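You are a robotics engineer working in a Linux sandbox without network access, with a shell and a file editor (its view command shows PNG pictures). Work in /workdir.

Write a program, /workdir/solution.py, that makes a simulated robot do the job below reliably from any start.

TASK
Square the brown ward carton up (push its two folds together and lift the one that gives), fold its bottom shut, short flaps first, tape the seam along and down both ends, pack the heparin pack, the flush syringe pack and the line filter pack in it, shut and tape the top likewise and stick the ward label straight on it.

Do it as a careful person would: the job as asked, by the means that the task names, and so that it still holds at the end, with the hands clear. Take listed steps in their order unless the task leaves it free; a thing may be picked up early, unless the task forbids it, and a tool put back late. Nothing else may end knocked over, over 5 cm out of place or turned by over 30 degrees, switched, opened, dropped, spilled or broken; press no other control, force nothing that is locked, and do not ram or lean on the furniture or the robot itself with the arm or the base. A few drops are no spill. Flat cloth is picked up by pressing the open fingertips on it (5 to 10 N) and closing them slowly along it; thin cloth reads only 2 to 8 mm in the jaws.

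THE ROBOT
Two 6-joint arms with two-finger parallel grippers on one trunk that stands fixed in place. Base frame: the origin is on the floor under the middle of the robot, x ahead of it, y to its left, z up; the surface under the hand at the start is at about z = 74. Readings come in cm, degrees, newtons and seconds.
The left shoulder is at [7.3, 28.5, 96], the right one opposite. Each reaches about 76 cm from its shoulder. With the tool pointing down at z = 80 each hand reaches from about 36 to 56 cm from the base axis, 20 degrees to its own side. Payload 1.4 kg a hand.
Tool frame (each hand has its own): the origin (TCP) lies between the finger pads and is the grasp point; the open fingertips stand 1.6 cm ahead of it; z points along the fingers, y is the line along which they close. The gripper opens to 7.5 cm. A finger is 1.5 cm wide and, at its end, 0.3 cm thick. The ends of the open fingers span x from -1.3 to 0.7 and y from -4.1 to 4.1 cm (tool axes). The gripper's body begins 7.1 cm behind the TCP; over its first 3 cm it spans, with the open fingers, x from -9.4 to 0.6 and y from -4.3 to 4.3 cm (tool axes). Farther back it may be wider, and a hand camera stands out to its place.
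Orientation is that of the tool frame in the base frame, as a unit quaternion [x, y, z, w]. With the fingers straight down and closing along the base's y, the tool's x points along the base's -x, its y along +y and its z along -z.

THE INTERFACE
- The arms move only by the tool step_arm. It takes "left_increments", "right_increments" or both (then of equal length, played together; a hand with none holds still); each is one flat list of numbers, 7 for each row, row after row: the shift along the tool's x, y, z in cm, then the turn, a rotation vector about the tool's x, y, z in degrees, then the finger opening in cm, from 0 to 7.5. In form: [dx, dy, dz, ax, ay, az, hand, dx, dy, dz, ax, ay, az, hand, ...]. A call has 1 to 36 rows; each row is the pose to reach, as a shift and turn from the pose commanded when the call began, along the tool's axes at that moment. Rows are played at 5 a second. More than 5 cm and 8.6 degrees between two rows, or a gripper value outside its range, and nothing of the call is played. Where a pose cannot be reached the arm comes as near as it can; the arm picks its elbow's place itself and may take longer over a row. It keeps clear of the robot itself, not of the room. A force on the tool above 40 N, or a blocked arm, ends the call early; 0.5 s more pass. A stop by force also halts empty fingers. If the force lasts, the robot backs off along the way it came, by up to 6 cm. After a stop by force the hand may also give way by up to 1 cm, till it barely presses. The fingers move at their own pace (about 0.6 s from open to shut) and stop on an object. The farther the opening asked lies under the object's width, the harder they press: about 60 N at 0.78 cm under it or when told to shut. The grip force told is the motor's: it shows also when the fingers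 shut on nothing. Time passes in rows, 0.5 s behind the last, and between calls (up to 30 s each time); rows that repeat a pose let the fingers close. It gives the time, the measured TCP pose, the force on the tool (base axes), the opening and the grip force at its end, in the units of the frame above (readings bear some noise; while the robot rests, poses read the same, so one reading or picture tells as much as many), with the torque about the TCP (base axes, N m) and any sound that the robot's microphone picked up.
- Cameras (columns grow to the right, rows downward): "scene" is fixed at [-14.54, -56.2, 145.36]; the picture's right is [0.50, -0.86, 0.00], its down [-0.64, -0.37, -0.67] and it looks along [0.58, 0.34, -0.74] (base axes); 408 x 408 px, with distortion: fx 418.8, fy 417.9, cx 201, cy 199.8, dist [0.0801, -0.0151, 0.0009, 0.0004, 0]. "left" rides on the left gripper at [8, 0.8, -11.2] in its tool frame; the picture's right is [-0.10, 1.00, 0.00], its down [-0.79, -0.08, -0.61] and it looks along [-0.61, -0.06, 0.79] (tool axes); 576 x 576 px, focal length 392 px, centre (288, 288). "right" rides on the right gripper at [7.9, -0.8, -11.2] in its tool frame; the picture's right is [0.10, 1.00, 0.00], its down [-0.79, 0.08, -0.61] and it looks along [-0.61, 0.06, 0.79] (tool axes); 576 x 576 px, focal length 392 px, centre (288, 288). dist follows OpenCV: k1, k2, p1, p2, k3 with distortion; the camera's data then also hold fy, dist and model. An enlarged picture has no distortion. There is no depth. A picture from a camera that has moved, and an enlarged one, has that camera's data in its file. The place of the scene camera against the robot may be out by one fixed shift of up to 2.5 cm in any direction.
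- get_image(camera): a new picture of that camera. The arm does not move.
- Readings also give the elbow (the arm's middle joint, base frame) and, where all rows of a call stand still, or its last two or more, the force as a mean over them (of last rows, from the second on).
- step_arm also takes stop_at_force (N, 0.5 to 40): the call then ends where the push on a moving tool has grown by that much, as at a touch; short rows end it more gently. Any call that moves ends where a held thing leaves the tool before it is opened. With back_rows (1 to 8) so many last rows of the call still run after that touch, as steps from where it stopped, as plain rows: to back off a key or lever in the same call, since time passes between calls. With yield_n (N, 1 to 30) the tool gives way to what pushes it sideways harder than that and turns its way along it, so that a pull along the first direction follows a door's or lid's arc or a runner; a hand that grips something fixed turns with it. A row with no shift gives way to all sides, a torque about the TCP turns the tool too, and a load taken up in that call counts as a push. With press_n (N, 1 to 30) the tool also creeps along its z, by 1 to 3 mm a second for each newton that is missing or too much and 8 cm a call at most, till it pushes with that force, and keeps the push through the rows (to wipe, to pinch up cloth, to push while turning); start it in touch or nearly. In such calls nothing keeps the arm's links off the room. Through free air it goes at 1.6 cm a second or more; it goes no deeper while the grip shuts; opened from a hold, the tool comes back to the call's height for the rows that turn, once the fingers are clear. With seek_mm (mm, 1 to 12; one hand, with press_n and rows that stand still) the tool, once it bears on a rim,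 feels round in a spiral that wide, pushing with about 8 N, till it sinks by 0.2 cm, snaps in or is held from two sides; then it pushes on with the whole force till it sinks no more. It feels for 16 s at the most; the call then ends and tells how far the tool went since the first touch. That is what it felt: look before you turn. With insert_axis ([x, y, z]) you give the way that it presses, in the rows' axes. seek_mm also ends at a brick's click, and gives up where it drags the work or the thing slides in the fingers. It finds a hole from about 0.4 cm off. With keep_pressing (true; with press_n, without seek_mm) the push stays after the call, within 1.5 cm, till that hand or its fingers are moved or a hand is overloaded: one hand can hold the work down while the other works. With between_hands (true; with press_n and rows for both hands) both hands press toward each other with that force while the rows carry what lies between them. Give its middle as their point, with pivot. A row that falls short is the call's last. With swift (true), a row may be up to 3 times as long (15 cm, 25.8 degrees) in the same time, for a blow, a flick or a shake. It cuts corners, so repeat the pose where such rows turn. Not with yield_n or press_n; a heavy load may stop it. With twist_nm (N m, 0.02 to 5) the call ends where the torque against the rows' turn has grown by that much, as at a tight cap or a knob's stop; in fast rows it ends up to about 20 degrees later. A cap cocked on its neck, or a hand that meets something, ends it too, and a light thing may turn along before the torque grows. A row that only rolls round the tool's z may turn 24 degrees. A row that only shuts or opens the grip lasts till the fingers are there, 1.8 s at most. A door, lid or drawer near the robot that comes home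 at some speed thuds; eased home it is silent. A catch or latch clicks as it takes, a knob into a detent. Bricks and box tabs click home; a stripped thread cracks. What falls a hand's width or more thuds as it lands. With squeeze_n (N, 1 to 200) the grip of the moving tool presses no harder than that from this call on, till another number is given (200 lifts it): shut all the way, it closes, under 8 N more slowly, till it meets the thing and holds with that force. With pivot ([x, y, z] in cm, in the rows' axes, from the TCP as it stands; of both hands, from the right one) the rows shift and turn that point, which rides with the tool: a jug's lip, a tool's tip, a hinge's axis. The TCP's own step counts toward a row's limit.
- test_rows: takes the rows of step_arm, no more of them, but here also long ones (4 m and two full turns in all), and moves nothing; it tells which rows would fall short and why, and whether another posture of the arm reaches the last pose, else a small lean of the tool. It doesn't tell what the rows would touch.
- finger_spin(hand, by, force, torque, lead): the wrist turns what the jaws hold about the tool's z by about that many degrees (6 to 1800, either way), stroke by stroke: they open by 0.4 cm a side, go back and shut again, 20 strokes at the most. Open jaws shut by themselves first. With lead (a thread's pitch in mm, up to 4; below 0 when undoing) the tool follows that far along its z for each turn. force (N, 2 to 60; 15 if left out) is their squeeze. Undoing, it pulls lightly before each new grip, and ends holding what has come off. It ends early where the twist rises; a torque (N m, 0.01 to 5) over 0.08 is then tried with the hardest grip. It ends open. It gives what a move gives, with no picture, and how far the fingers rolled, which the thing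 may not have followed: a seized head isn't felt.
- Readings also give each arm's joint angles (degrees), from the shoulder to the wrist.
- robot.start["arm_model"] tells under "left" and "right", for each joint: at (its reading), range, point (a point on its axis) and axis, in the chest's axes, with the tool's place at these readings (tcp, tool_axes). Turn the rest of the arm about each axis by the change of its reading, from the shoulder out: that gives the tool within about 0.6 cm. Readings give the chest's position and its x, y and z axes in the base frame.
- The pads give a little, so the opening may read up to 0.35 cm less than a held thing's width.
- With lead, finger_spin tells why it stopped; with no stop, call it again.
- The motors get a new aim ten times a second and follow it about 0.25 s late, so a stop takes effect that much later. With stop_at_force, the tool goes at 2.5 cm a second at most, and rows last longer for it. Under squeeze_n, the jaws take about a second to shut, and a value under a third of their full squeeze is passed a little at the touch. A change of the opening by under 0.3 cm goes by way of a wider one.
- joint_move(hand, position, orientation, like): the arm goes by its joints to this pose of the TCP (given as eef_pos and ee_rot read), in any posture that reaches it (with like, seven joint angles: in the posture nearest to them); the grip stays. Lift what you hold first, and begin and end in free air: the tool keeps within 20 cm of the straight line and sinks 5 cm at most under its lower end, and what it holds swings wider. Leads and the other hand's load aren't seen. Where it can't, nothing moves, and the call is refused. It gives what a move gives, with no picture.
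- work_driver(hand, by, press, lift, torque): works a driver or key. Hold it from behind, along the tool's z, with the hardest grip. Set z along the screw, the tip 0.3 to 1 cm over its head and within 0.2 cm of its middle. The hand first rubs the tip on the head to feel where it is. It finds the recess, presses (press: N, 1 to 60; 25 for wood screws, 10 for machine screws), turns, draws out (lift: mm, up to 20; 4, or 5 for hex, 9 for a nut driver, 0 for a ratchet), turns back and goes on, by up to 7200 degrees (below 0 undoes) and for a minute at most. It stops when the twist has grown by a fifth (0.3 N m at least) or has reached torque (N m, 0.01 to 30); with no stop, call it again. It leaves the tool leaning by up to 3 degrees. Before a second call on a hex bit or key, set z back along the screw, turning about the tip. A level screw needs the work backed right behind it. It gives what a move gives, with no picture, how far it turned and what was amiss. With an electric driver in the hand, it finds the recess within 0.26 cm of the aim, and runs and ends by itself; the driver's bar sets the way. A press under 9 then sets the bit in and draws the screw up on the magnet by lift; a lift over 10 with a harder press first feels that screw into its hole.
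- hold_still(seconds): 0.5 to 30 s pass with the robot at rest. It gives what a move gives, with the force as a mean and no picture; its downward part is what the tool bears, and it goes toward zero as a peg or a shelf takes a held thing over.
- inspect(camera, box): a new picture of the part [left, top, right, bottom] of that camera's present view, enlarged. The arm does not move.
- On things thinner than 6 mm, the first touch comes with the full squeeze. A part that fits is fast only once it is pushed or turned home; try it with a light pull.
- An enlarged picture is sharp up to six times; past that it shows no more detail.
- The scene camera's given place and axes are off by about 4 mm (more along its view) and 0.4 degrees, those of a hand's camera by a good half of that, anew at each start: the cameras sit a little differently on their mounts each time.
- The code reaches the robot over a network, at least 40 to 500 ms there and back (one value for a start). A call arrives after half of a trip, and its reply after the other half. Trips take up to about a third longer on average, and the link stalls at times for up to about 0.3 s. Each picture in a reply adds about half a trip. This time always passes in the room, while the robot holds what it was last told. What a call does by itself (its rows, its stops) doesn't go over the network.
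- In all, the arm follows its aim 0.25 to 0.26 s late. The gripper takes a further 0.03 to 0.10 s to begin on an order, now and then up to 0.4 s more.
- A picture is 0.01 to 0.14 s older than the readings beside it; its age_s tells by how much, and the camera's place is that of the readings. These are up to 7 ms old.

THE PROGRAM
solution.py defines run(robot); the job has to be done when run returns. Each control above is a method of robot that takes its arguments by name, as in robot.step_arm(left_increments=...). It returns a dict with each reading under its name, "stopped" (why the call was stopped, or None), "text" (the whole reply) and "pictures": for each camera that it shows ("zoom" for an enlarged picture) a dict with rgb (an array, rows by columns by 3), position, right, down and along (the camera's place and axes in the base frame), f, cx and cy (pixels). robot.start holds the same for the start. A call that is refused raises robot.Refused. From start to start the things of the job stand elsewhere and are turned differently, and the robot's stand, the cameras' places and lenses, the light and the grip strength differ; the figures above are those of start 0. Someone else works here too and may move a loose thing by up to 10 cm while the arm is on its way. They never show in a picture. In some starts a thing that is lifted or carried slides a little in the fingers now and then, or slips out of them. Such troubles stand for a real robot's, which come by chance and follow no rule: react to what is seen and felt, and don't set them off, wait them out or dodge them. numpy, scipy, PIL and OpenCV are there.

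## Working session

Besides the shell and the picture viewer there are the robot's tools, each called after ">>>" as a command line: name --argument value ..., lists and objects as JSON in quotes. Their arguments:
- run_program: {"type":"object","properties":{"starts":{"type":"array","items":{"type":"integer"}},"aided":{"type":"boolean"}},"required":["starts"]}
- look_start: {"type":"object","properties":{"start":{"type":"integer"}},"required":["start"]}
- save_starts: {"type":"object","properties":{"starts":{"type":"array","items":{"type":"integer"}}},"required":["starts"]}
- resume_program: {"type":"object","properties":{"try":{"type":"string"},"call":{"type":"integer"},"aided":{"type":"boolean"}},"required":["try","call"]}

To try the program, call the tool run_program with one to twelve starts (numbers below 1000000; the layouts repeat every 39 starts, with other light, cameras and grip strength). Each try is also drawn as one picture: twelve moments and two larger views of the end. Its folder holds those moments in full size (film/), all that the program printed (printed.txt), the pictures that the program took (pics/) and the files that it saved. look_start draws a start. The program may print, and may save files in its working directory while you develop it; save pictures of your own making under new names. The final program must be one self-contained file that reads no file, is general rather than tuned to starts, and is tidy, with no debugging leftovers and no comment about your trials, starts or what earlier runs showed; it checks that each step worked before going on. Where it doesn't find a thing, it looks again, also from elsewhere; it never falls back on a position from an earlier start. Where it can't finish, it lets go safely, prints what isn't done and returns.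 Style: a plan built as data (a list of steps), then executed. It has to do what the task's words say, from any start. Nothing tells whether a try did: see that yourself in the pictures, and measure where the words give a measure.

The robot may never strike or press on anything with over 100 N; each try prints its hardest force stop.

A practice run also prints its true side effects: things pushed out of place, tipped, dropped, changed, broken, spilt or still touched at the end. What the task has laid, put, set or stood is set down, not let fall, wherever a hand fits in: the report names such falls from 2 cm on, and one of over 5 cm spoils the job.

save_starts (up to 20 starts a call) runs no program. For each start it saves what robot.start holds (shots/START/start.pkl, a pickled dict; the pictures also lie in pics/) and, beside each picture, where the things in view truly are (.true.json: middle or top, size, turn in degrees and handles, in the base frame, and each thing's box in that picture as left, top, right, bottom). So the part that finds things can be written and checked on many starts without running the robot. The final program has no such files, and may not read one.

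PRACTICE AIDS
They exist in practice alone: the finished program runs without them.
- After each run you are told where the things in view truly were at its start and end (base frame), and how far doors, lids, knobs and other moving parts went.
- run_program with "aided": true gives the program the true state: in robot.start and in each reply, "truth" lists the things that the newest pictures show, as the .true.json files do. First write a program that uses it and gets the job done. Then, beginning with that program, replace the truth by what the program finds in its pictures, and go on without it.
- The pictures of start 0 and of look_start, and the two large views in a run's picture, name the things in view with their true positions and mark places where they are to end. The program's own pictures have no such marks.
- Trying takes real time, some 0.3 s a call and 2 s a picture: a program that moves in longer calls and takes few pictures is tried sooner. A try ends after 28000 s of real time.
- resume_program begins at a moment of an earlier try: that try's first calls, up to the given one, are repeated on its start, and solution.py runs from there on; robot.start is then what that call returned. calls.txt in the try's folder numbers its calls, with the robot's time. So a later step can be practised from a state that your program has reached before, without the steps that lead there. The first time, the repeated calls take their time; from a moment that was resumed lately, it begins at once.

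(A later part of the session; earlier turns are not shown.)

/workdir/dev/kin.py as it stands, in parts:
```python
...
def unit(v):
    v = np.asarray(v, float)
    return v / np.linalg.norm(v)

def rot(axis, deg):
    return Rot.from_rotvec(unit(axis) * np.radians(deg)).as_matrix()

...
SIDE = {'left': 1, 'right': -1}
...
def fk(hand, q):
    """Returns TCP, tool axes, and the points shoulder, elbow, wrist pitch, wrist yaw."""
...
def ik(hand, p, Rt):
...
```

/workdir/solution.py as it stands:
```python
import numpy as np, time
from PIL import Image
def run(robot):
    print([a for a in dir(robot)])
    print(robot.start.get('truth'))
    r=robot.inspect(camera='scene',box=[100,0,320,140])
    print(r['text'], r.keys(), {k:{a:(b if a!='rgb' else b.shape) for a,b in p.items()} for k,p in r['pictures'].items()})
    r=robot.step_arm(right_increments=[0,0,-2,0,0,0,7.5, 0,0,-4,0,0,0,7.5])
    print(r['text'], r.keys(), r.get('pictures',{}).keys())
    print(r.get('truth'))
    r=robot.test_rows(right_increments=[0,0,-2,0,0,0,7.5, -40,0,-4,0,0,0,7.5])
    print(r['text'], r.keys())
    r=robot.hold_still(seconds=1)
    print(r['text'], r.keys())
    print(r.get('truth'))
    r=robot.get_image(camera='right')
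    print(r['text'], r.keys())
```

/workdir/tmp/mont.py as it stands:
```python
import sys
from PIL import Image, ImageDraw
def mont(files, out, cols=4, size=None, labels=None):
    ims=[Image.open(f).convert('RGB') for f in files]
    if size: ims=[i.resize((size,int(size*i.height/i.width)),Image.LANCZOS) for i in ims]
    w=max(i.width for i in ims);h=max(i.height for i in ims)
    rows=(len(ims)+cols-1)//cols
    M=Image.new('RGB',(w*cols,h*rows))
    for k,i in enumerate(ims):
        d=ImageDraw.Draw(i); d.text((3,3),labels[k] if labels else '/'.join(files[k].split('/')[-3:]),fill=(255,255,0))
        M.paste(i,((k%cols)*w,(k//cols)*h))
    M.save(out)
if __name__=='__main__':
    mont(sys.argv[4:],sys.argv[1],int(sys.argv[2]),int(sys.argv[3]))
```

>>> run_program --starts '[2]' --aided true

```text
start 2: the program ran to its end; ended at 4 s after 5 calls; force stops 0; side effects: none; picture: runs/004_start2/film.png
truly, at the start (base frame, cm): heparin pack middle [48.9, 7.8, 76.1], turned 30.0 degrees; brown ward carton inside top [32.9, -17.3, 81.8], turned -135.0 degrees; flush syringe pack middle [65.5, -4.2, 75.8], turned 54.0 degrees; line filter pack middle [64.4, -23.5, 76.0], turned -12.0 degrees; ward label middle [70.1, -10.7, 81.5], turned -135.0 degrees; brown ward carton back wall middle [25.6, -31.2, 75.1], turned to 178.0 degrees (shut 90.0, open 0.0); brown ward carton back bottom flap middle [19.1, -24.8, 75.1], turned to 0.0 degrees (shut 90.0, open 0.0); brown ward carton left wall middle [38.7, -18.2, 74.8], turned to 2.0 degrees (shut 90.0, open 0.0); brown ward carton back top flap middle [32.1, -37.7, 75.1], turned to 0.0 degrees (shut 90.0, open 0.0); brown ward carton front bottom flap middle [29.7, -14.2, 74.2],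 turned to 0.0 degrees (shut 90.0, open 0.0); brown ward carton left bottom flap middle [32.5, -12.0, 74.8], turned to 0.0 degrees (shut 90.0, open 0.0); brown ward carton front top flap middle [42.7, -27.1, 74.2], turned to 0.0 degrees (shut 90.0, open 0.0); brown ward carton left top flap middle [44.9, -24.3, 74.8], turned to 0.0 degrees (shut 90.0, open 0.0); red tape gun middle [9.5, -52.1, 76.9], turned -35.0 degrees; carton leaflet middle [59.1, -54.1, 87.3], turned -135.0 degrees
truly, at the end (base frame, cm): heparin pack middle [48.9, 7.8, 76.1], turned 30.0 degrees; brown ward carton inside top [32.9, -17.3, 81.8], turned -135.0 degrees; flush syringe pack middle [65.5, -4.2, 75.8], turned 54.0 degrees; line filter pack middle [64.4, -23.5, 76.0], turned -12.0 degrees; ward label middle [70.1, -10.7, 81.5], turned -135.0 degrees; brown ward carton left bottom flap middle [32.5, -12.0, 74.8], turned to 0.0 degrees (shut 90.0, open 0.0); brown ward carton back wall middle [25.6, -31.2, 75.1], turned to 178.0 degrees (shut 90.0, open 0.0); brown ward carton front bottom flap middle [29.7, -14.2, 74.2], turned to 0.0 degrees (shut 90.0, open 0.0); brown ward carton back bottom flap middle [19.1, -24.8, 75.1], turned to 0.0 degrees (shut 90.0, open 0.0); brown ward carton left wall middle [38.7, -18.2, 74.8], turned to 2.0 degrees (shut 90.0, open 0.0); brown ward carton back top flap middle [32.1, -37.7, 75.1], turned to 0.0 degrees (shut 90.0, open 0.0); brown ward carton front top flap middle [42.7, -27.1, 74.2], turned to 0.0 degrees (shut 90.0, open 0.0); brown ward carton left top flap middle [44.9, -24.3, 74.8], turned to 0.0 degrees (shut 90.0, open 0.0); red tape gun middle [9.5, -52.1, 76.9], turned -35.0 degrees; carton leaflet middle [59.1, -54.1, 87.3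], turned -135.0 degrees
truly, parts that move: brown ward carton back wall turns from 90 (shut) to 0 (open) degrees: 178 at the start, 178 to 178 on the way, 178 at the end; brown ward carton back bottom flap turns from 90 (shut) to 0 (open) degrees: 0 at the start, 0 to 0 on the way, 0 at the end; brown ward carton left wall turns from 90 (shut) to 0 (open) degrees: 2 at the start, 2 to 2 on the way, 2 at the end; brown ward carton back top flap turns from 90 (shut) to 0 (open) degrees: 0 at the start, 0 to 0 on the way, 0 at the end; brown ward carton front bottom flap turns from 90 (shut) to 0 (open) degrees: 0 at the start, 0 to 0 on the way, 0 at the end; brown ward carton left bottom flap turns from 90 (shut) to 0 (open) degrees: 0 at the start, 0 to 0 on the way, 0 at the end; brown ward carton front top flap turns from 90 (shut) to 0 (open) degrees: 0 at the start, 0 to 0 on the way, 0 at the end; brown ward carton left top flap turns from 90 (shut) to 0 (open) degrees: 0 at the start, 0 to 0 on the way, 0 at the end
 pack', 'centre': [65.5, -4.2, 75.8], 'size': [13.0, 4.6, 3.6], 'yaw': 54.0, 'tilt': 0, 'foot_top_z': [74.0, 77.6]}, {'name': 'line filter pack', 'centre': [64.4, -23.5, 76.0], 'size': [7.5, 5.0, 4.0], 'yaw': -12.0, 'tilt': 0, 'foot_top_z': [74.0, 78.0]}, {'name': 'ward label', 'centre': [70.1, -10.7, 81.5], 'size': [7.6, 11.4, 0.0], 'yaw': -135.0, 'tilt': 0, 'foot_top_z': [81.4, 81.6]}, {'name': 'brown ward carton left bottom flap', 'centre': [32.5, -12.0, 74.8], 'handles': [[28.7, -11.6, 74.9]], 'moves': 'turns', 'axis': [-0.71, -0.71, 0.03], 'pivot': [35.2, -14.7, 74.8], 'now': 0.0, 'shut_open': [90.0, 0.0]}, {'name': 'brown ward carton back wall', 'centre': [25.6, -31.2, 75.1], 'moves': 'turns', 'axis': [-0.71, 0.71, 0.0], 'pivot': [17.8, -39.0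, 74.9], 'now': 178.0, 'shut_open': [90.0, 0.0]}, {'name': 'brown ward carton front bottom flap', 'centre': [29.7, -14.2, 74.2], 'handles': [[30.2, -9.6, 74.2]], 'moves': 'turns', 'axis': [0.71, 0.71, 0.0], 'pivot': [32.4, -16.9, 74.2], 'now': 0.0, 'shut_open': [90.0, 0.0]}, {'name': 'brown ward carton back bottom flap', 'centre': [19.1, -24.8, 75.1], 'handles': [[14.5, -25.2, 75.1]], 'moves': 'turns', 'axis': [-0.71, -0.71, 0.0], 'pivot': [21.8, -27.5, 75.1], 'now': 0.0, 'shut_open': [90.0, 0.0]}, {'name': 'brown ward carton left wall', 'centre': [38.7, -18.2, 74.8], 'moves': 'turns', 'axis': [-0.71, 0.71, 0.0], 'pivot': [33.4, -23.5, 74.9], 'now': 2.0, 'shut_open': [90.0, 0.0]}, {'name': 'brown ward carton back top flap', 'centre': [32.1, -37.7, 75.1], 'handles': [[34.2, -39.8, 75.1]], 'moves': 'turns', 'axis': [0.71, 0.71, 0.0], 'pivot': [29.4, -35.0, 75.1], 'now': 0.0, 'shut_open': [90.0, 0.0]}, {'name': 'brown ward carton front top flap', 'centre': [42.7, -27.1, 74.2], 'handles': [[44.8, -29.2, 74.2]], 'moves': 'turns', 'axis': [-0.71, -0.71, 0.0], 'pivot': [40.0, -24.4, 74.2], 'now': 0.0, 'shut_open': [90.0, 0.0]}, {'name': 'brown ward carton left top flap', 'centre': [44.9, -24.3, 74.8], 'handles': [[47.0, -26.5, 74.8]], 'moves': 'turns', 'axis': [0.71, 0.71, -0.03], 'pivot': [42.2, -21.6, 74.8], 'now': 0.0, 'shut_open': [90.0, 0.0]}, {'name': 'red tape gun', 'centre': [9.5, -52.1, 76.9], 'size': [30.7, 12.5, 5.8], 'yaw': -35.0, 'tilt': 0, 'foot_top_z': [74.0, 79.8], 'handles': [[0.9, -48.2, 76.9]]}, {'name': 'carton leaflet', 'centre': [59.1, -54.1, 87.3], 'size': [42.0, 19.3, 26.5], 'yaw': -135.0, 'tilt': 0, 'foot_top_z': [74.0, 100.5]}]
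taken dict_keys(['stopped', 'text', 'taken', 'truth', 'pictures'])
```

```bash
cd /workdir; ls -R runs/004_start2; cat runs/004_start2/calls.txt; cut -c1-900 runs/004_start2/printed.txt
```

```text
runs/004_start2:
calls.txt
film
film.png
pics
printed.txt
solution.py

runs/004_start2/film:
00_0s.png
01_0s.png
02_0s.png
03_0s.png
04_0s.png
05_0s.png
06_4s.png
07_4s.png
08_4s.png
09_4s.png
10_4s.png
11_4s.png

runs/004_start2/pics:
000_left.json
000_left.png
000_right.json
000_right.png
000_scene.json
000_scene.png
001_zoom.json
001_zoom.png
005_right.json
005_right.png
1 0.2 s inspect
2 1.5 s step_arm
3 1.7 s test_rows
4 3.5 s hold_still
5 3.8 s get_image
['Refused', '__class__', '__delattr__', '__dict__', '__dir__', '__doc__', '__eq__', '__firstlineno__', '__format__', '__ge__', '__getattr__', '__getattribute__', '__getstate__', '__gt__', '__hash__', '__init__', '__init_subclass__', '__le__', '__lt__', '__module__', '__ne__', '__new__', '__reduce__', '__reduce_ex__', '__repr__', '__setattr__', '__sizeof__', '__static_attributes__', '__str__', '__subclasshook__', '__weakref__', '_answer', '_n', 'start']
[{'name': 'heparin pack', 'centre': [48.9, 7.8, 76.1], 'size': [10.0, 5.2, 4.2], 'yaw': 30.0, 'tilt': 0, 'foot_top_z': [74.0, 78.2]}, {'name': 'brown ward carton inside', 'top': [32.9, -17.3, 81.8], 'size': [20.8, 13.8], 'yaw': -135.0}, {'name': 'flush syringe pack', 'centre': [65.5, -4.2, 75.8], 'size': [13.0, 4.6, 3.6], 'yaw': 54.0, 'tilt': 0, 'foot_top_z': [74.0, 77.6]}, {'name': 'line filter pack', 'centre': [64.4, -23.5, 76.0], 'size': [7.5, 5.0, 4.0], 'yaw': -12.0, 'tilt': 0, 'foot_top_z': [74.0, 78.0]}, {'name': 'ward label', 'centre': [70.1, -10.7, 81.5], 'size': [7.6, 11.4, 0.0], 'yaw': -135.0, 'tilt': 0, 'foot_top_z': [81.4, 81.6]}, {'name': 'brown ward carton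 back wall', 'centre': [25.6, -31.2, 75.1], 'moves': 'turns', 'axis': [-0.71, 0.71, 0.0], 'pivot': [17.8, -39.0, 74.9], 'now': 178.0, 'shut_open': [90.0, 0.0]}, {'name': 'brown ward carton back bottom flap', 'centre': [19.
1.87 times; it has an f, cx and cy of its own dict_keys(['stopped', 'text', '1.87 times; it has an f, cx and cy of its own', 'truth', 'pictures']) {'zoom': {'position': array([ 31.62,  10.65, 172.87]), 'right': array([-0.9008, -0.4342,  0.    ]), 'down': array([-0.4041,  0.8382, -0.3661]), 'along': array([ 0.159 , -0.3298, -0.9306]), 'f': 859.7, 'cx': 187.3, 'cy': 384.7, 'age_s': 0.097, 'rgb': (408, 408, 3)}}
t: 1.5
left_eef_pos: [26.96, 4.93, 95.59]
left_ee_rot: [0.003, 1.0, -0.003, 0.003]
left_ft_force: [-0.7, 0.7, -0.4]
left_ft_torque: [0.01, 0.02, 0.03]
left_gripper_width: 7.52
left_finger_force: 0.1
left_joint angles: [44.7, 18.3, 0.0, 88.7, 72.5, 89.9, 44.4]
left_elbow: [13.44, 22.79, 121.07]
right_eef_pos: [30.29, -25.45, 103.26]
right_ee_rot: [-0.001, 1.0, 0.003, 0.003]
right_ft_force: [-0.7, -0.3, -2.3]
right_ft_torque: [-0.02, -0.02, -0.02]
right_gripper_width: 7.49
right_finger_force: 0.0
right_joint angles: [8.9, 4.8, 0.0, 87.6, 87.3, 89.8, 8.8]
right_elbow: [10.15, -29.44, 122.01]
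right joints allow a turn about the tool's z of: [110.0, -130.0]
chest position: [-0.0, 0.0, 95.99]
chest axes: [[1.0, 0.0, 0.0], [0.0, 1.0, 0.0], [0.0, 0.0, 1.0]] dict_keys(['stopped', 'text', 't', 'left_eef_pos', 'left_ee_rot', 'left_ft_force', 'left_ft_torque', 'left_gripper_width', 'left_finger_force', 'left_joint angles', 'left_elbow', 'right_eef_pos', 'right_ee_rot', 'right_ft_force', 'right_ft_torque', 'right_gripper_width', 'right_finger_force', 'right_joint angles', 'right_elbow', "right joints allow a turn about the tool's z of", 'chest position', 'chest axes', 'truth', 'pictures']) dict_keys([])
[{'name': 'heparin pack', 'centre': [48.9, 7.8, 76.1], 'size': [10.0, 5.2, 4.2], 'yaw': 30.0, 'tilt': 0, 'foot_top_z': [74.0, 78.2]}, {'name': 'brown ward carton inside', 'top': [32.9, -17.3, 81.8], 'size': [20.8, 13.8], 'yaw': -135.0}, {'name': 'flush syringe pack', 'centre': [65.5, -4.2, 75.8], 'size': [13.0, 4.6, 3.6], 'yaw': 54.0, 'tilt': 0, 'foot_top_z': [74.0, 77.6]}, {'name': 'line filter pack', 'centre': [64.4, -23.5, 76.0], 'size': [7.5, 5.0, 4.0], 'yaw': -12.0, 'tilt': 0, 'foot_top_z': [74.0, 78.0]}, {'name': 'ward label', 'centre': [70.1, -10.7, 81.5], 'size': [7.6, 11.4, 0.0], 'yaw': -135.0, 'tilt': 0, 'foot_top_z': [81.4, 81.6]}, {'name': 'brown ward carton left bottom flap', 'centre': [32.5, -12.0, 74.8], 'handles': [[28.7, -11.6, 74.9]], 'moves': 'turns', 'axis': [-0.71, -0.71, 0.03], 'pivot': [35.2, -14.7, 74.8], 'now': 0.0, 'shut_open': [90.0, 0.0]}, {'name': 'brown ward
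right hand would fall short: row 1, 2 (row 1: joint 4 at its end (1 is at the shoulder); short by 1.9 cm and 0.0 degrees; no clear posture reaches the last pose from here) dict_keys(['stopped', 'text', 'right hand would fall short', 'truth', 'pictures'])
t: 3.5
left_eef_pos: [26.96, 4.93, 95.59]
left_ee_rot: [0.003, 1.0, -0.003, 0.003]
left_ft_force: [0.1, 0.2, -0.3]
left_mean force: [0.04, -0.02, -0.02]
left_ft_torque: [0.01, -0.01, 0.01]
left_gripper_width: 7.52
left_finger_force: 0.1
left_joint angles: [44.7, 18.3, 0.0, 88.7, 72.5, 89.9, 44.4]
left_elbow: [13.44, 22.79, 121.07]
right_eef_pos: [30.32, -25.46, 103.33]
right_ee_rot: [-0.001, 1.0, 0.003, 0.003]
right_ft_force: [-1.5, 1.2, -0.4]
right_mean force: [-1.12, -0.23, -0.69]
right_ft_torque: [-0.04, -0.02, 0.03]
right_gripper_width: 7.49
right_finger_force: 0.1
right_joint angles: [8.9, 4.8, 0.0, 87.4, 87.4, 89.8, 8.8]
right_elbow: [10.15, -29.44, 122.01]
chest position: [-0.0, 0.0, 95.99]
chest axes: [[1.0, 0.0, 0.0], [0.0, 1.0, 0.0], [0.0, 0.0, 1.0]] dict_keys(['stopped', 'text', 't', 'left_eef_pos', 'left_ee_rot', 'left_ft_force', 'left_mean force', 'left_ft_torque', 'left_gripper_width', 'left_finger_force', 'left_joint angles', 'left_elbow', 'right_eef_pos', 'right_ee_rot', 'right_ft_force', 'right_mean force', 'right_ft_torque', 'right_gripper_width', 'right_finger_force', 'right_joint angles', 'right_elbow', 'chest position', 'chest axes', 'truth', 'pictures'])
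[{'name': 'heparin pack', 'centre': [48.9, 7.8, 76.1], 'size': [10.0, 5.2, 4.2], 'yaw': 30.0, 'tilt': 0, 'foot_top_z': [74.0, 78.2]}, {'name': 'brown ward carton inside', 'top': [32.9, -17.3, 81.8], 'size': [20.8, 13.8], 'yaw': -135.0}, {'name': 'flush syringe pack', 'centre': [65.5, -4.2, 75.8], 'size': [13.0, 4.6, 3.6], 'yaw': 54.0, 'tilt': 0, 'foot_top_z': [74.0, 77.6]}, {'name': 'line filter pack', 'centre': [64.4, -23.5, 76.0], 'size': [7.5, 5.0, 4.0], 'yaw': -12.0, 'tilt': 0, 'foot_top_z': [74.0, 78.0]}, {'name': 'ward label', 'centre': [70.1, -10.7, 81.5], 'size': [7.6, 11.4, 0.0], 'yaw': -135.0, 'tilt': 0, 'foot_top_z': [81.4, 81.6]}, {'name': 'brown ward carton left bottom flap', 'centre': [32.5, -12.0, 74.8], 'handles': [[28.7, -11.6, 74.9]], 'moves': 'turns', 'axis': [-0.71, -0.71, 0.03], 'pivot': [35.2, -14.7, 74.8], 'now': 0.0, 'shut_open': [90.0, 0.0]}, {'name': 'brown ward
taken dict_keys(['stopped', 'text', 'taken', 'truth', 'pictures'])
```

View /workdir/runs/004_start2/film.png

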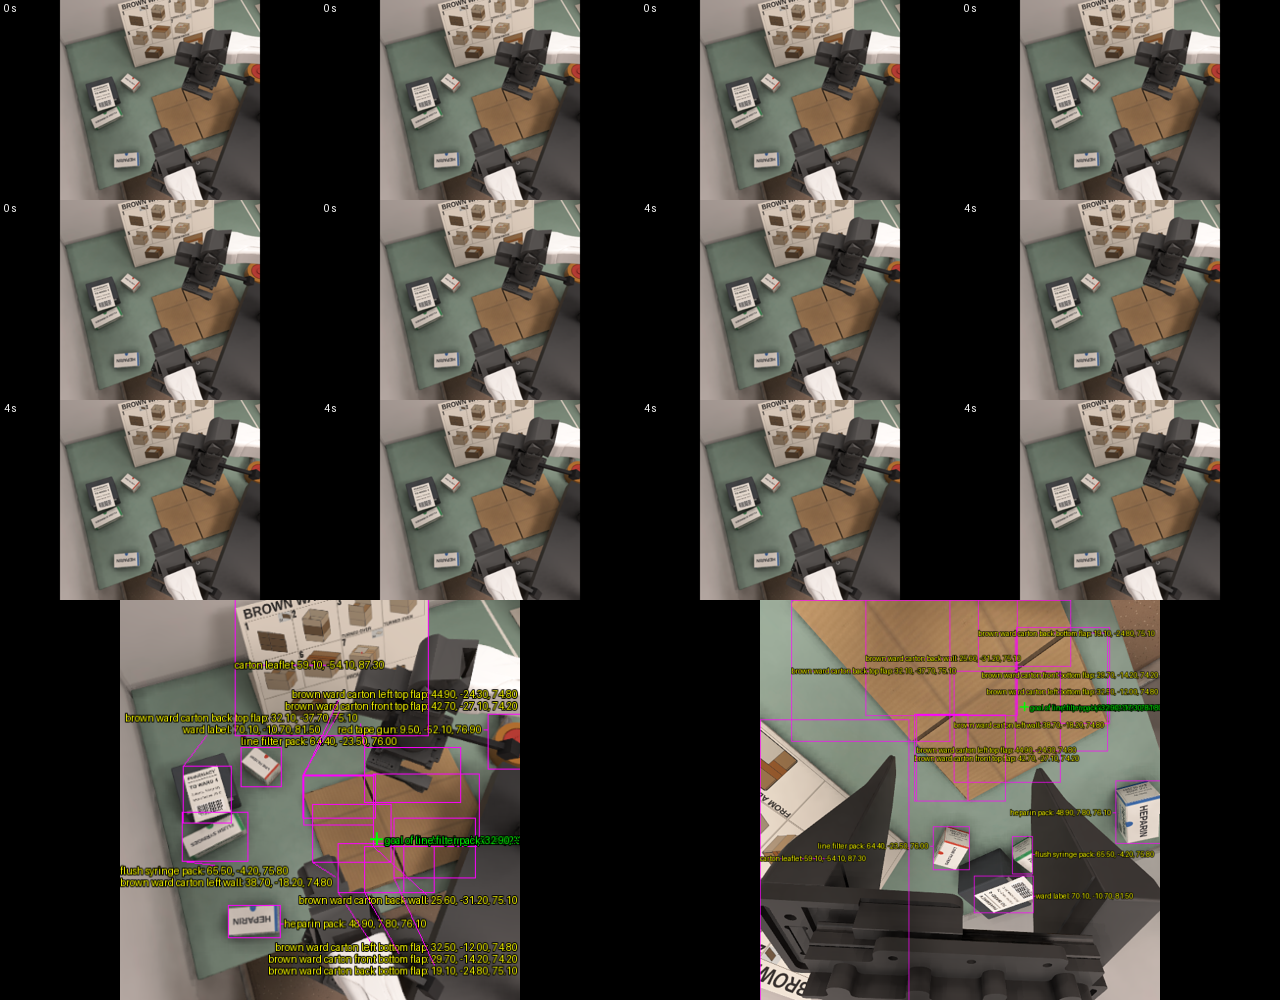

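```bash
cd /workdir; cat > dev/base.py <<'E'
import time
from PIL import Image
np.set_printoptions(precision=2, suppress=True, linewidth=160)
CAM = {h: (np.array([7.95, .76 * s, -11.17]), np.array([[-.097 * s, .995, 0], [-.787, -.077 * s, -.612], [-.609, -.059 * s, .791]]).T) for h, s in SIDE.items()}

def rv(R):
    return np.degrees(Rot.from_matrix(R).as_rotvec())

def frame(z, y=None, x=None):
    z = unit(z)
    if y is not None:
        y = unit(np.asarray(y, float) - z * np.dot(y, z)); x = np.cross(y, z)
    else:
        x = unit(np.asarray(x, float) - z * np.dot(x, z)); y = np.cross(z, x)
    return np.c_[x, y, z]

def az(deg, el=0):
    a, e = np.radians(deg), np.radians(el)
    return np.array([np.cos(a) * np.cos(e), np.sin(a) * np.cos(e), np.sin(e)])

def slerp(Ra, Rb, t):
    return Ra @ Rot.from_rotvec(Rot.from_matrix(Ra.T @ Rb).as_rotvec() * t).as_matrix()

class Bot:
    def __init__(self, robot):
        self.r = robot
        self.last = robot.start
        self.truth = {}
        self.note(robot.start)
        self.cmd = {h: self.pose(h) for h in SIDE}
        self.grip = {h: 7.5 if self.last[h + '_gripper_width'] > 7.3 else self.last[h + '_gripper_width'] for h in SIDE}
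        self.n = 0
    def note(self, r):
        if 'left_eef_pos' in r: self.last = r
        for t in r.get('truth') or []: self.truth[t['name'].replace('brown ward carton ', '')] = t
        return r
    def call(self, name, **kw):
        self.n += 1
        return self.note(getattr(self.r, name)(**kw))
    def pose(self, h):
        q = np.delete(self.last[h + '_joint angles'], 2)
        return np.array(self.last[h + '_eef_pos'], float), fk(h, q)[1]
    def q(self, h):
        return np.delete(self.last[h + '_joint angles'], 2)
    def force(self, h):
        return np.array(self.last.get(h + '_mean force', self.last[h + '_ft_force']))
    def play(self, rows, **kw):
        """rows: hand -> list of (p, R, grip)"""
        n = max(len(v) for v in rows.values())
        rows = {h: list(v) + [v[-1]] * (n - len(v)) for h, v in rows.items()}
        for i in range(0, n, 36):
            args = {}
            for h, v in rows.items():
                p0, R0 = self.cmd[h]
                args[h + '_increments'] = [round(float(x), 4) for p, R, g in v[i:i + 36] for x in (*(R0.T @ (p - p0)), *rv(R0.T @ R), g)]
            r = self.call('step_arm', **args, **kw)
            for h, v in rows.items():
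                p, R, g = v[i:i + 36][-1]
                self.cmd[h] = (np.array(p), R); self.grip[h] = g
            if r['stopped']:
                print('STOP', self.n, r['stopped'])
                for h in rows: self.cmd[h] = self.pose(h)
                return r
        return r
    def line(self, h, p=None, R=None, g=None, v=3., w=7., start=None, nmin=1):
        p0, R0, g0 = start if start is not None else (*self.cmd[h], self.grip[h])
        p = p0 if p is None else np.asarray(p, float); R = R0 if R is None else R; g = g0 if g is None else g
        n = int(max(nmin, np.ceil(np.linalg.norm(p - p0) / v), np.ceil(np.linalg.norm(rv(R0.T @ R)) / w)))
        return [(p0 + (p - p0) * k / n, slerp(R0, R, k / n), g) for k in range(1, n + 1)]
    def jline(self, h, p, R, g=None, v=4., w=7.5, start=None):
        p0, R0, g0 = start if start is not None else (*self.cmd[h], self.grip[h])
        g = g0 if g is None else g
        q0 = ik(h, p0, R0)[0]; q1, m = ik(h, p, R)
        if m < 0: print('IK margin', h, m, q1)
        n = 1
        while True:
            P = [fk(h, q0 + (q1 - q0) * k / n)[:2] for k in range(n + 1)]
            P[0] = (p0, R0)
            if all(np.linalg.norm(a[0] - b[0]) < v and np.linalg.norm(rv(a[1].T @ b[1])) < w for a, b in zip(P, P[1:])) or n > 150: break
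            n += 1
        return [(a, b, g) for a, b in P[1:]]
    def move(self, h, p=None, R=None, g=None, v=3., w=7., nmin=1, **kw):
        return self.play({h: self.line(h, p, R, g, v, w, nmin=nmin)}, **kw)
    def jmove(self, h, p, R, g=None, **kw):
        return self.play({h: self.jline(h, p, R, g)}, **kw)
    def pic(self, c):
        return self.call('get_image', camera=c)['pictures'][c]
    def zoom(self, c, box):
        return self.call('inspect', camera=c, box=[int(b) for b in box])['pictures']['zoom']
    def show(self, h, tag=''):
        p, R = self.pose(h)
        print(f'#{self.n} t={self.last["t"]} {tag} {h} p', p, 'lag', p - self.cmd[h][0], 'rot', rv(R @ self.cmd[h][1].T), 'F', self.force(h), 'T', np.array(self.last[h + '_ft_torque']), 'w', self.last[h + '_gripper_width'], self.last[h + '_finger_force'], 'q', np.round(self.q(h)))
    def state(self, tag=''):
        print(tag, {k: (t['now'] if 'now' in t else (t.get('centre'), t.get('yaw'), t.get('tilt'))) for k, t in self.truth.items() if 'now' in t or k == 'brown ward carton'})

def view_pose(h, target, direction, dist, px=(288, 150), zmin=80):
    """A pose whose camera sees target along direction at picture point px."""
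    c, Rc = CAM[h]
    ray = Rc @ unit([(px[0] - 288) / 392, (px[1] - 288) / 392, 1])
    d = unit(direction); best = None
    A = frame(ray, y=Y)
    for a in range(0, 360, 5):
        R = rot(d, a) @ frame(d, y=np.cross(d, [.01, .02, 1])) @ A.T
        p = np.asarray(target) - d * dist - R @ c
        q, m = ik(h, p, R)
        if p[2] < zmin: continue
        if best is None or m > best[0]: best = (m, p, R)
    return best

def project(pic, P):
    d = np.asarray(P, float) - pic['position']
    z = d @ pic['along']
    return np.stack([pic['cx'] + pic['f'] * (d @ pic['right']) / z, pic['cy'] + pic.get('fy', pic['f']) * (d @ pic['down']) / z], -1)
E
cat > dev/build.sh <<'E'
#!/bin/bash
cd /workdir; cat dev/kin.py dev/base.py "$@" > solution.py; python3 -m py_compile solution.py
E
chmod +x dev/build.sh
cat > dev/e1.py <<'E'
def run(robot):
    b=Bot(robot); h='right'
    T=b.truth
    def look(t,d,dist,zooms=()):
        m,p,R=view_pose(h,t,d,dist,zmin=88)
        print('view',m,p)
        if m<0: return
        b.jmove(h,p,R); b.show(h)
        pic=b.pic(h)
        for z in zooms: b.zoom(h,z)
    L=np.array(T['carton leaflet']['centre'])
    look(L,az(-45,-35),45,[(100,0,480,380),(130,30,300,200),(280,30,450,200),(130,120,300,290),(280,120,450,290)])
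    G=np.array(T['red tape gun']['centre'])
    look(G,az(-70,-70),38,[(138,0,438,300)])
    look(G+az(-35)*10,az(-70,-75),28,[(188,50,388,250)])
    look(G+az(-35)*10,az(-120,-45),28,[(188,50,388,250)])
    look(G+az(-35)*10,az(-170,-45),28,[(188,50,388,250)])
    look(G+az(-35)*0,az(-130,-45),35,[(138,0,438,300)])
    F=np.array(T['ward label']['centre'])
    b.jmove(h,np.array([30,-30,101.]),frame(-Z,y=Y))
    look(F,az(30,-35),32,[(188,50,388,250)])
E
dev/build.sh dev/e1.py
```

```text
(no output)
```

>>> run_program --starts '[2]' --aided true

```text
start 2: the program ran to its end; ended at 39 s after 26 calls; force stops 0; side effects: none; picture: runs/005_start2/film.png
truly, at the start (base frame, cm): heparin pack middle [48.9, 7.8, 76.1], turned 30.0 degrees; brown ward carton inside top [32.9, -17.3, 81.8], turned -135.0 degrees; flush syringe pack middle [65.5, -4.2, 75.8], turned 54.0 degrees; line filter pack middle [64.4, -23.5, 76.0], turned -12.0 degrees; ward label middle [70.1, -10.7, 81.5], turned -135.0 degrees; brown ward carton back wall middle [25.6, -31.2, 75.1], turned to 178.0 degrees (shut 90.0, open 0.0); brown ward carton back bottom flap middle [19.1, -24.8, 75.1], turned to 0.0 degrees (shut 90.0, open 0.0); brown ward carton left wall middle [38.7, -18.2, 74.8], turned to 2.0 degrees (shut 90.0, open 0.0); brown ward carton back top flap middle [32.1, -37.7, 75.1], turned to 0.0 degrees (shut 90.0, open 0.0); brown ward carton front bottom flap middle [29.7, -14.2, 74.2], turned to 0.0 degrees (shut 90.0, open 0.0); brown ward carton left bottom flap middle [32.5, -12.0, 74.8], turned to 0.0 degrees (shut 90.0, open 0.0); brown ward carton front top flap middle [42.7, -27.1, 74.2], turned to 0.0 degrees (shut 90.0, open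 0.0); brown ward carton left top flap middle [44.9, -24.3, 74.8], turned to 0.0 degrees (shut 90.0, open 0.0); red tape gun middle [9.5, -52.1, 76.9], turned -35.0 degrees; carton leaflet middle [59.1, -54.1, 87.3], turned -135.0 degrees
truly, at the end (base frame, cm): heparin pack middle [48.9, 7.8, 76.1], turned 30.0 degrees; brown ward carton inside top [32.9, -17.3, 81.8], turned -135.0 degrees; flush syringe pack middle [65.5, -4.2, 75.8], turned 54.0 degrees; line filter pack middle [64.4, -23.5, 76.0], turned -12.0 degrees; ward label middle [70.1, -10.7, 81.5], turned -135.0 degrees; label feeder middle [72.0, -12.6, 77.7], turned -135.0 degrees; brown ward carton left top flap middle [44.9, -24.3, 74.8], turned to 0.0 degrees (shut 90.0, open 0.0); brown ward carton left wall middle [38.7, -18.2, 74.8], turned to 2.0 degrees (shut 90.0, open 0.0); brown ward carton left bottom flap middle [32.5, -12.0, 74.8], turned to 0.0 degrees (shut 90.0, open 0.0); brown ward carton front bottom flap middle [29.7, -14.2, 74.2], turned to 0.0 degrees (shut 90.0, open 0.0); brown ward carton back bottom flap middle [19.1, -24.8, 75.1], turned to 0.0 degrees (shut 90.0, open 0.0); brown ward carton back top flap middle [32.1, -37.7, 75.1], turned to 0.0 degrees (shut 90.0, open 0.0); brown ward carton back wall middle [25.6, -31.2, 75.1], turned to 178.0 degrees (shut 90.0, open 0.0); carton leaflet middle [59.1, -54.1, 87.3], turned -135.0 degrees
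truly, parts that move: brown ward carton back wall turns from 90 (shut) to 0 (open) degrees: 178 at the start, 178 to 178 on the way, 178 at the end; brown ward carton back bottom flap turns from 90 (shut) to 0 (open) degrees: 0 at the start, 0 to 0 on the way, 0 at the end; brown ward carton left wall turns from 90 (shut) to 0 (open) degrees: 2 at the start, 2 to 2 on the way, 2 at the end; brown ward carton back top flap turns from 90 (shut) to 0 (open) degrees: 0 at the start, 0 to 0 on the way, 0 at the end; brown ward carton front bottom flap turns from 90 (shut) to 0 (open) degrees: 0 at the start, 0 to 0 on the way, 0 at the end; brown ward carton left bottom flap turns from 90 (shut) to 0 (open) degrees: 0 at the start, 0 to 0 on the way, 0 at the end; brown ward carton front top flap turns from 90 (shut) to 0 (open) degrees: 0 at the start, 0 to 0 on the way, 0 at the end; brown ward carton left top flap turns from 90 (shut) to 0 (open) degrees: 0 at the start, 0 to 0 on the way, 0 at the end
view 44.32301423590655 [ 39.58 -38.88 107.8 ]
#1 t=3.5  right p [ 39.41 -38.77 107.71] lag [-0.17  0.11 -0.09] rot [0.14 0.67 0.49] F [-0.4 -0.1 -0.5] T [-0.02  0.02 -0.01] w 7.49 0.2 q [-20. -17. 110.  44.  94.  70.]
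view 6.579070585610651 [ 10.52 -44.83 101.02]
#8 t=9.6  right p [ 10.63 -44.79 101.07] lag [0.11 0.04 0.05] rot [-0.16 -0.59 -0.43] F [0.6 0.2 0.5] T [-0.01 -0.03 -0.02] w 7.49 0.1 q [-46. -23. 119.  81. 108. -26.]
view 41.57117208579436 [ 19.55 -51.7   90.94]
#11 t=12.6  right p [ 19.6  -51.57  90.94] lag [0.05 0.13 0.  ] rot [ 0.45 -0.23 -0.32] F [-1.1  0.3 -0.2] T [ 0.   -0.01  0.  ] w 7.49 0.1 q [-32.  -4. 133.  45. 116. -65.]
view 38.01853798300243 [ 21.52 -51.21  90.3 ]
#14 t=18.5  right p [ 21.57 -51.14  90.26] lag [ 0.05  0.07 -0.04] rot [0.1  0.31 0.5 ] F [ 0.4  0.2 -0.5] T [0.   0.   0.01] w 7.49 0.0 q [-46.  -5. 127.  50. 116.  77.]
view 3.45028296969393 [ 25.6  -57.76  90.15]
#17 t=21.3  right p [ 25.59 -57.73  90.23] lag [-0.01  0.03  0.08] rot [-0.46  0.18  0.21] F [-0.6  1.7 -0.8] T [-0.01 -0.03  0.03] w 7.49 0.0 q [-51.  31.  84.  84. 111. 112.]
view 14.281762468937941 [ 18.57 -36.84  90.33]
#20 t=29.7  right p [ 18.44 -36.81  90.43] lag [-0.13  0.03  0.1 ] rot [-0.3   0.21 -0.51] F [ 0.4 -0.1 -0.5] T [-0.04 -0.01 -0.01] w 7.49 0.1 q [ 27.  20. 139.  74. 122. -52.]
view 68.8591484700893 [ 56.39 -14.96  94.43]
#24 t=37.8  right p [ 56.26 -14.96  94.39] lag [-0.13  0.   -0.04] rot [ 0.08  0.5  -0.05] F [-1.9 -1.2  0.2] T [0.03 0.04 0.03] w 7.49 0.1 q [ 23.  26.  92.  18.  99. -49.]
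```

```bash
cd /workdir; ls runs/005_start2/pics/*.png; P=runs/005_start2/pics; python3 tmp/mont.py tmp/m.png 3 576 $P/00[2-7]*.png;  python3 tmp/mont.py tmp/m2.png 3 576 $P/009*.png $P/01[0-6]*.png; python3 tmp/mont.py tmp/m3.png 3 576 $P/01[7-9]*.png $P/02*.png
```

```text
runs/005_start2/pics/000_left.png
runs/005_start2/pics/000_right.png
runs/005_start2/pics/000_scene.png
runs/005_start2/pics/002_right.png
runs/005_start2/pics/003_zoom.png
runs/005_start2/pics/004_zoom.png
runs/005_start2/pics/005_zoom.png
runs/005_start2/pics/006_zoom.png
runs/005_start2/pics/008_zoom.png
runs/005_start2/pics/010_right.png
runs/005_start2/pics/011_zoom.png
runs/005_start2/pics/014_right.png
runs/005_start2/pics/015_zoom.png
runs/005_start2/pics/018_right.png
runs/005_start2/pics/019_zoom.png
runs/005_start2/pics/021_right.png
runs/005_start2/pics/022_zoom.png
runs/005_start2/pics/025_right.png
runs/005_start2/pics/026_zoom.png
runs/005_start2/pics/030_right.png
runs/005_start2/pics/031_zoom.pngTraceback (most recent call last):
  File "/workdir/tmp/mont.py", line 14, in <module>
    mont(sys.argv[4:],sys.argv[1],int(sys.argv[2]),int(sys.argv[3]))
    ~~~~^^^^^^^^^^^^^^^^^^^^^^^^^^^^^^^^^^^^^^^^^^^^^^^^^^^^^^^^^^^^
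  File "/workdir/tmp/mont.py", line 4, in mont
    ims=[Image.open(f).convert('RGB') for f in files]
         ~~~~~~~~~~^^^
    fp = builtins.open(filename, "rb")
FileNotFoundError: [Errno 2] No such file or directory: 'runs/005_start2/pics/009*.png'
```

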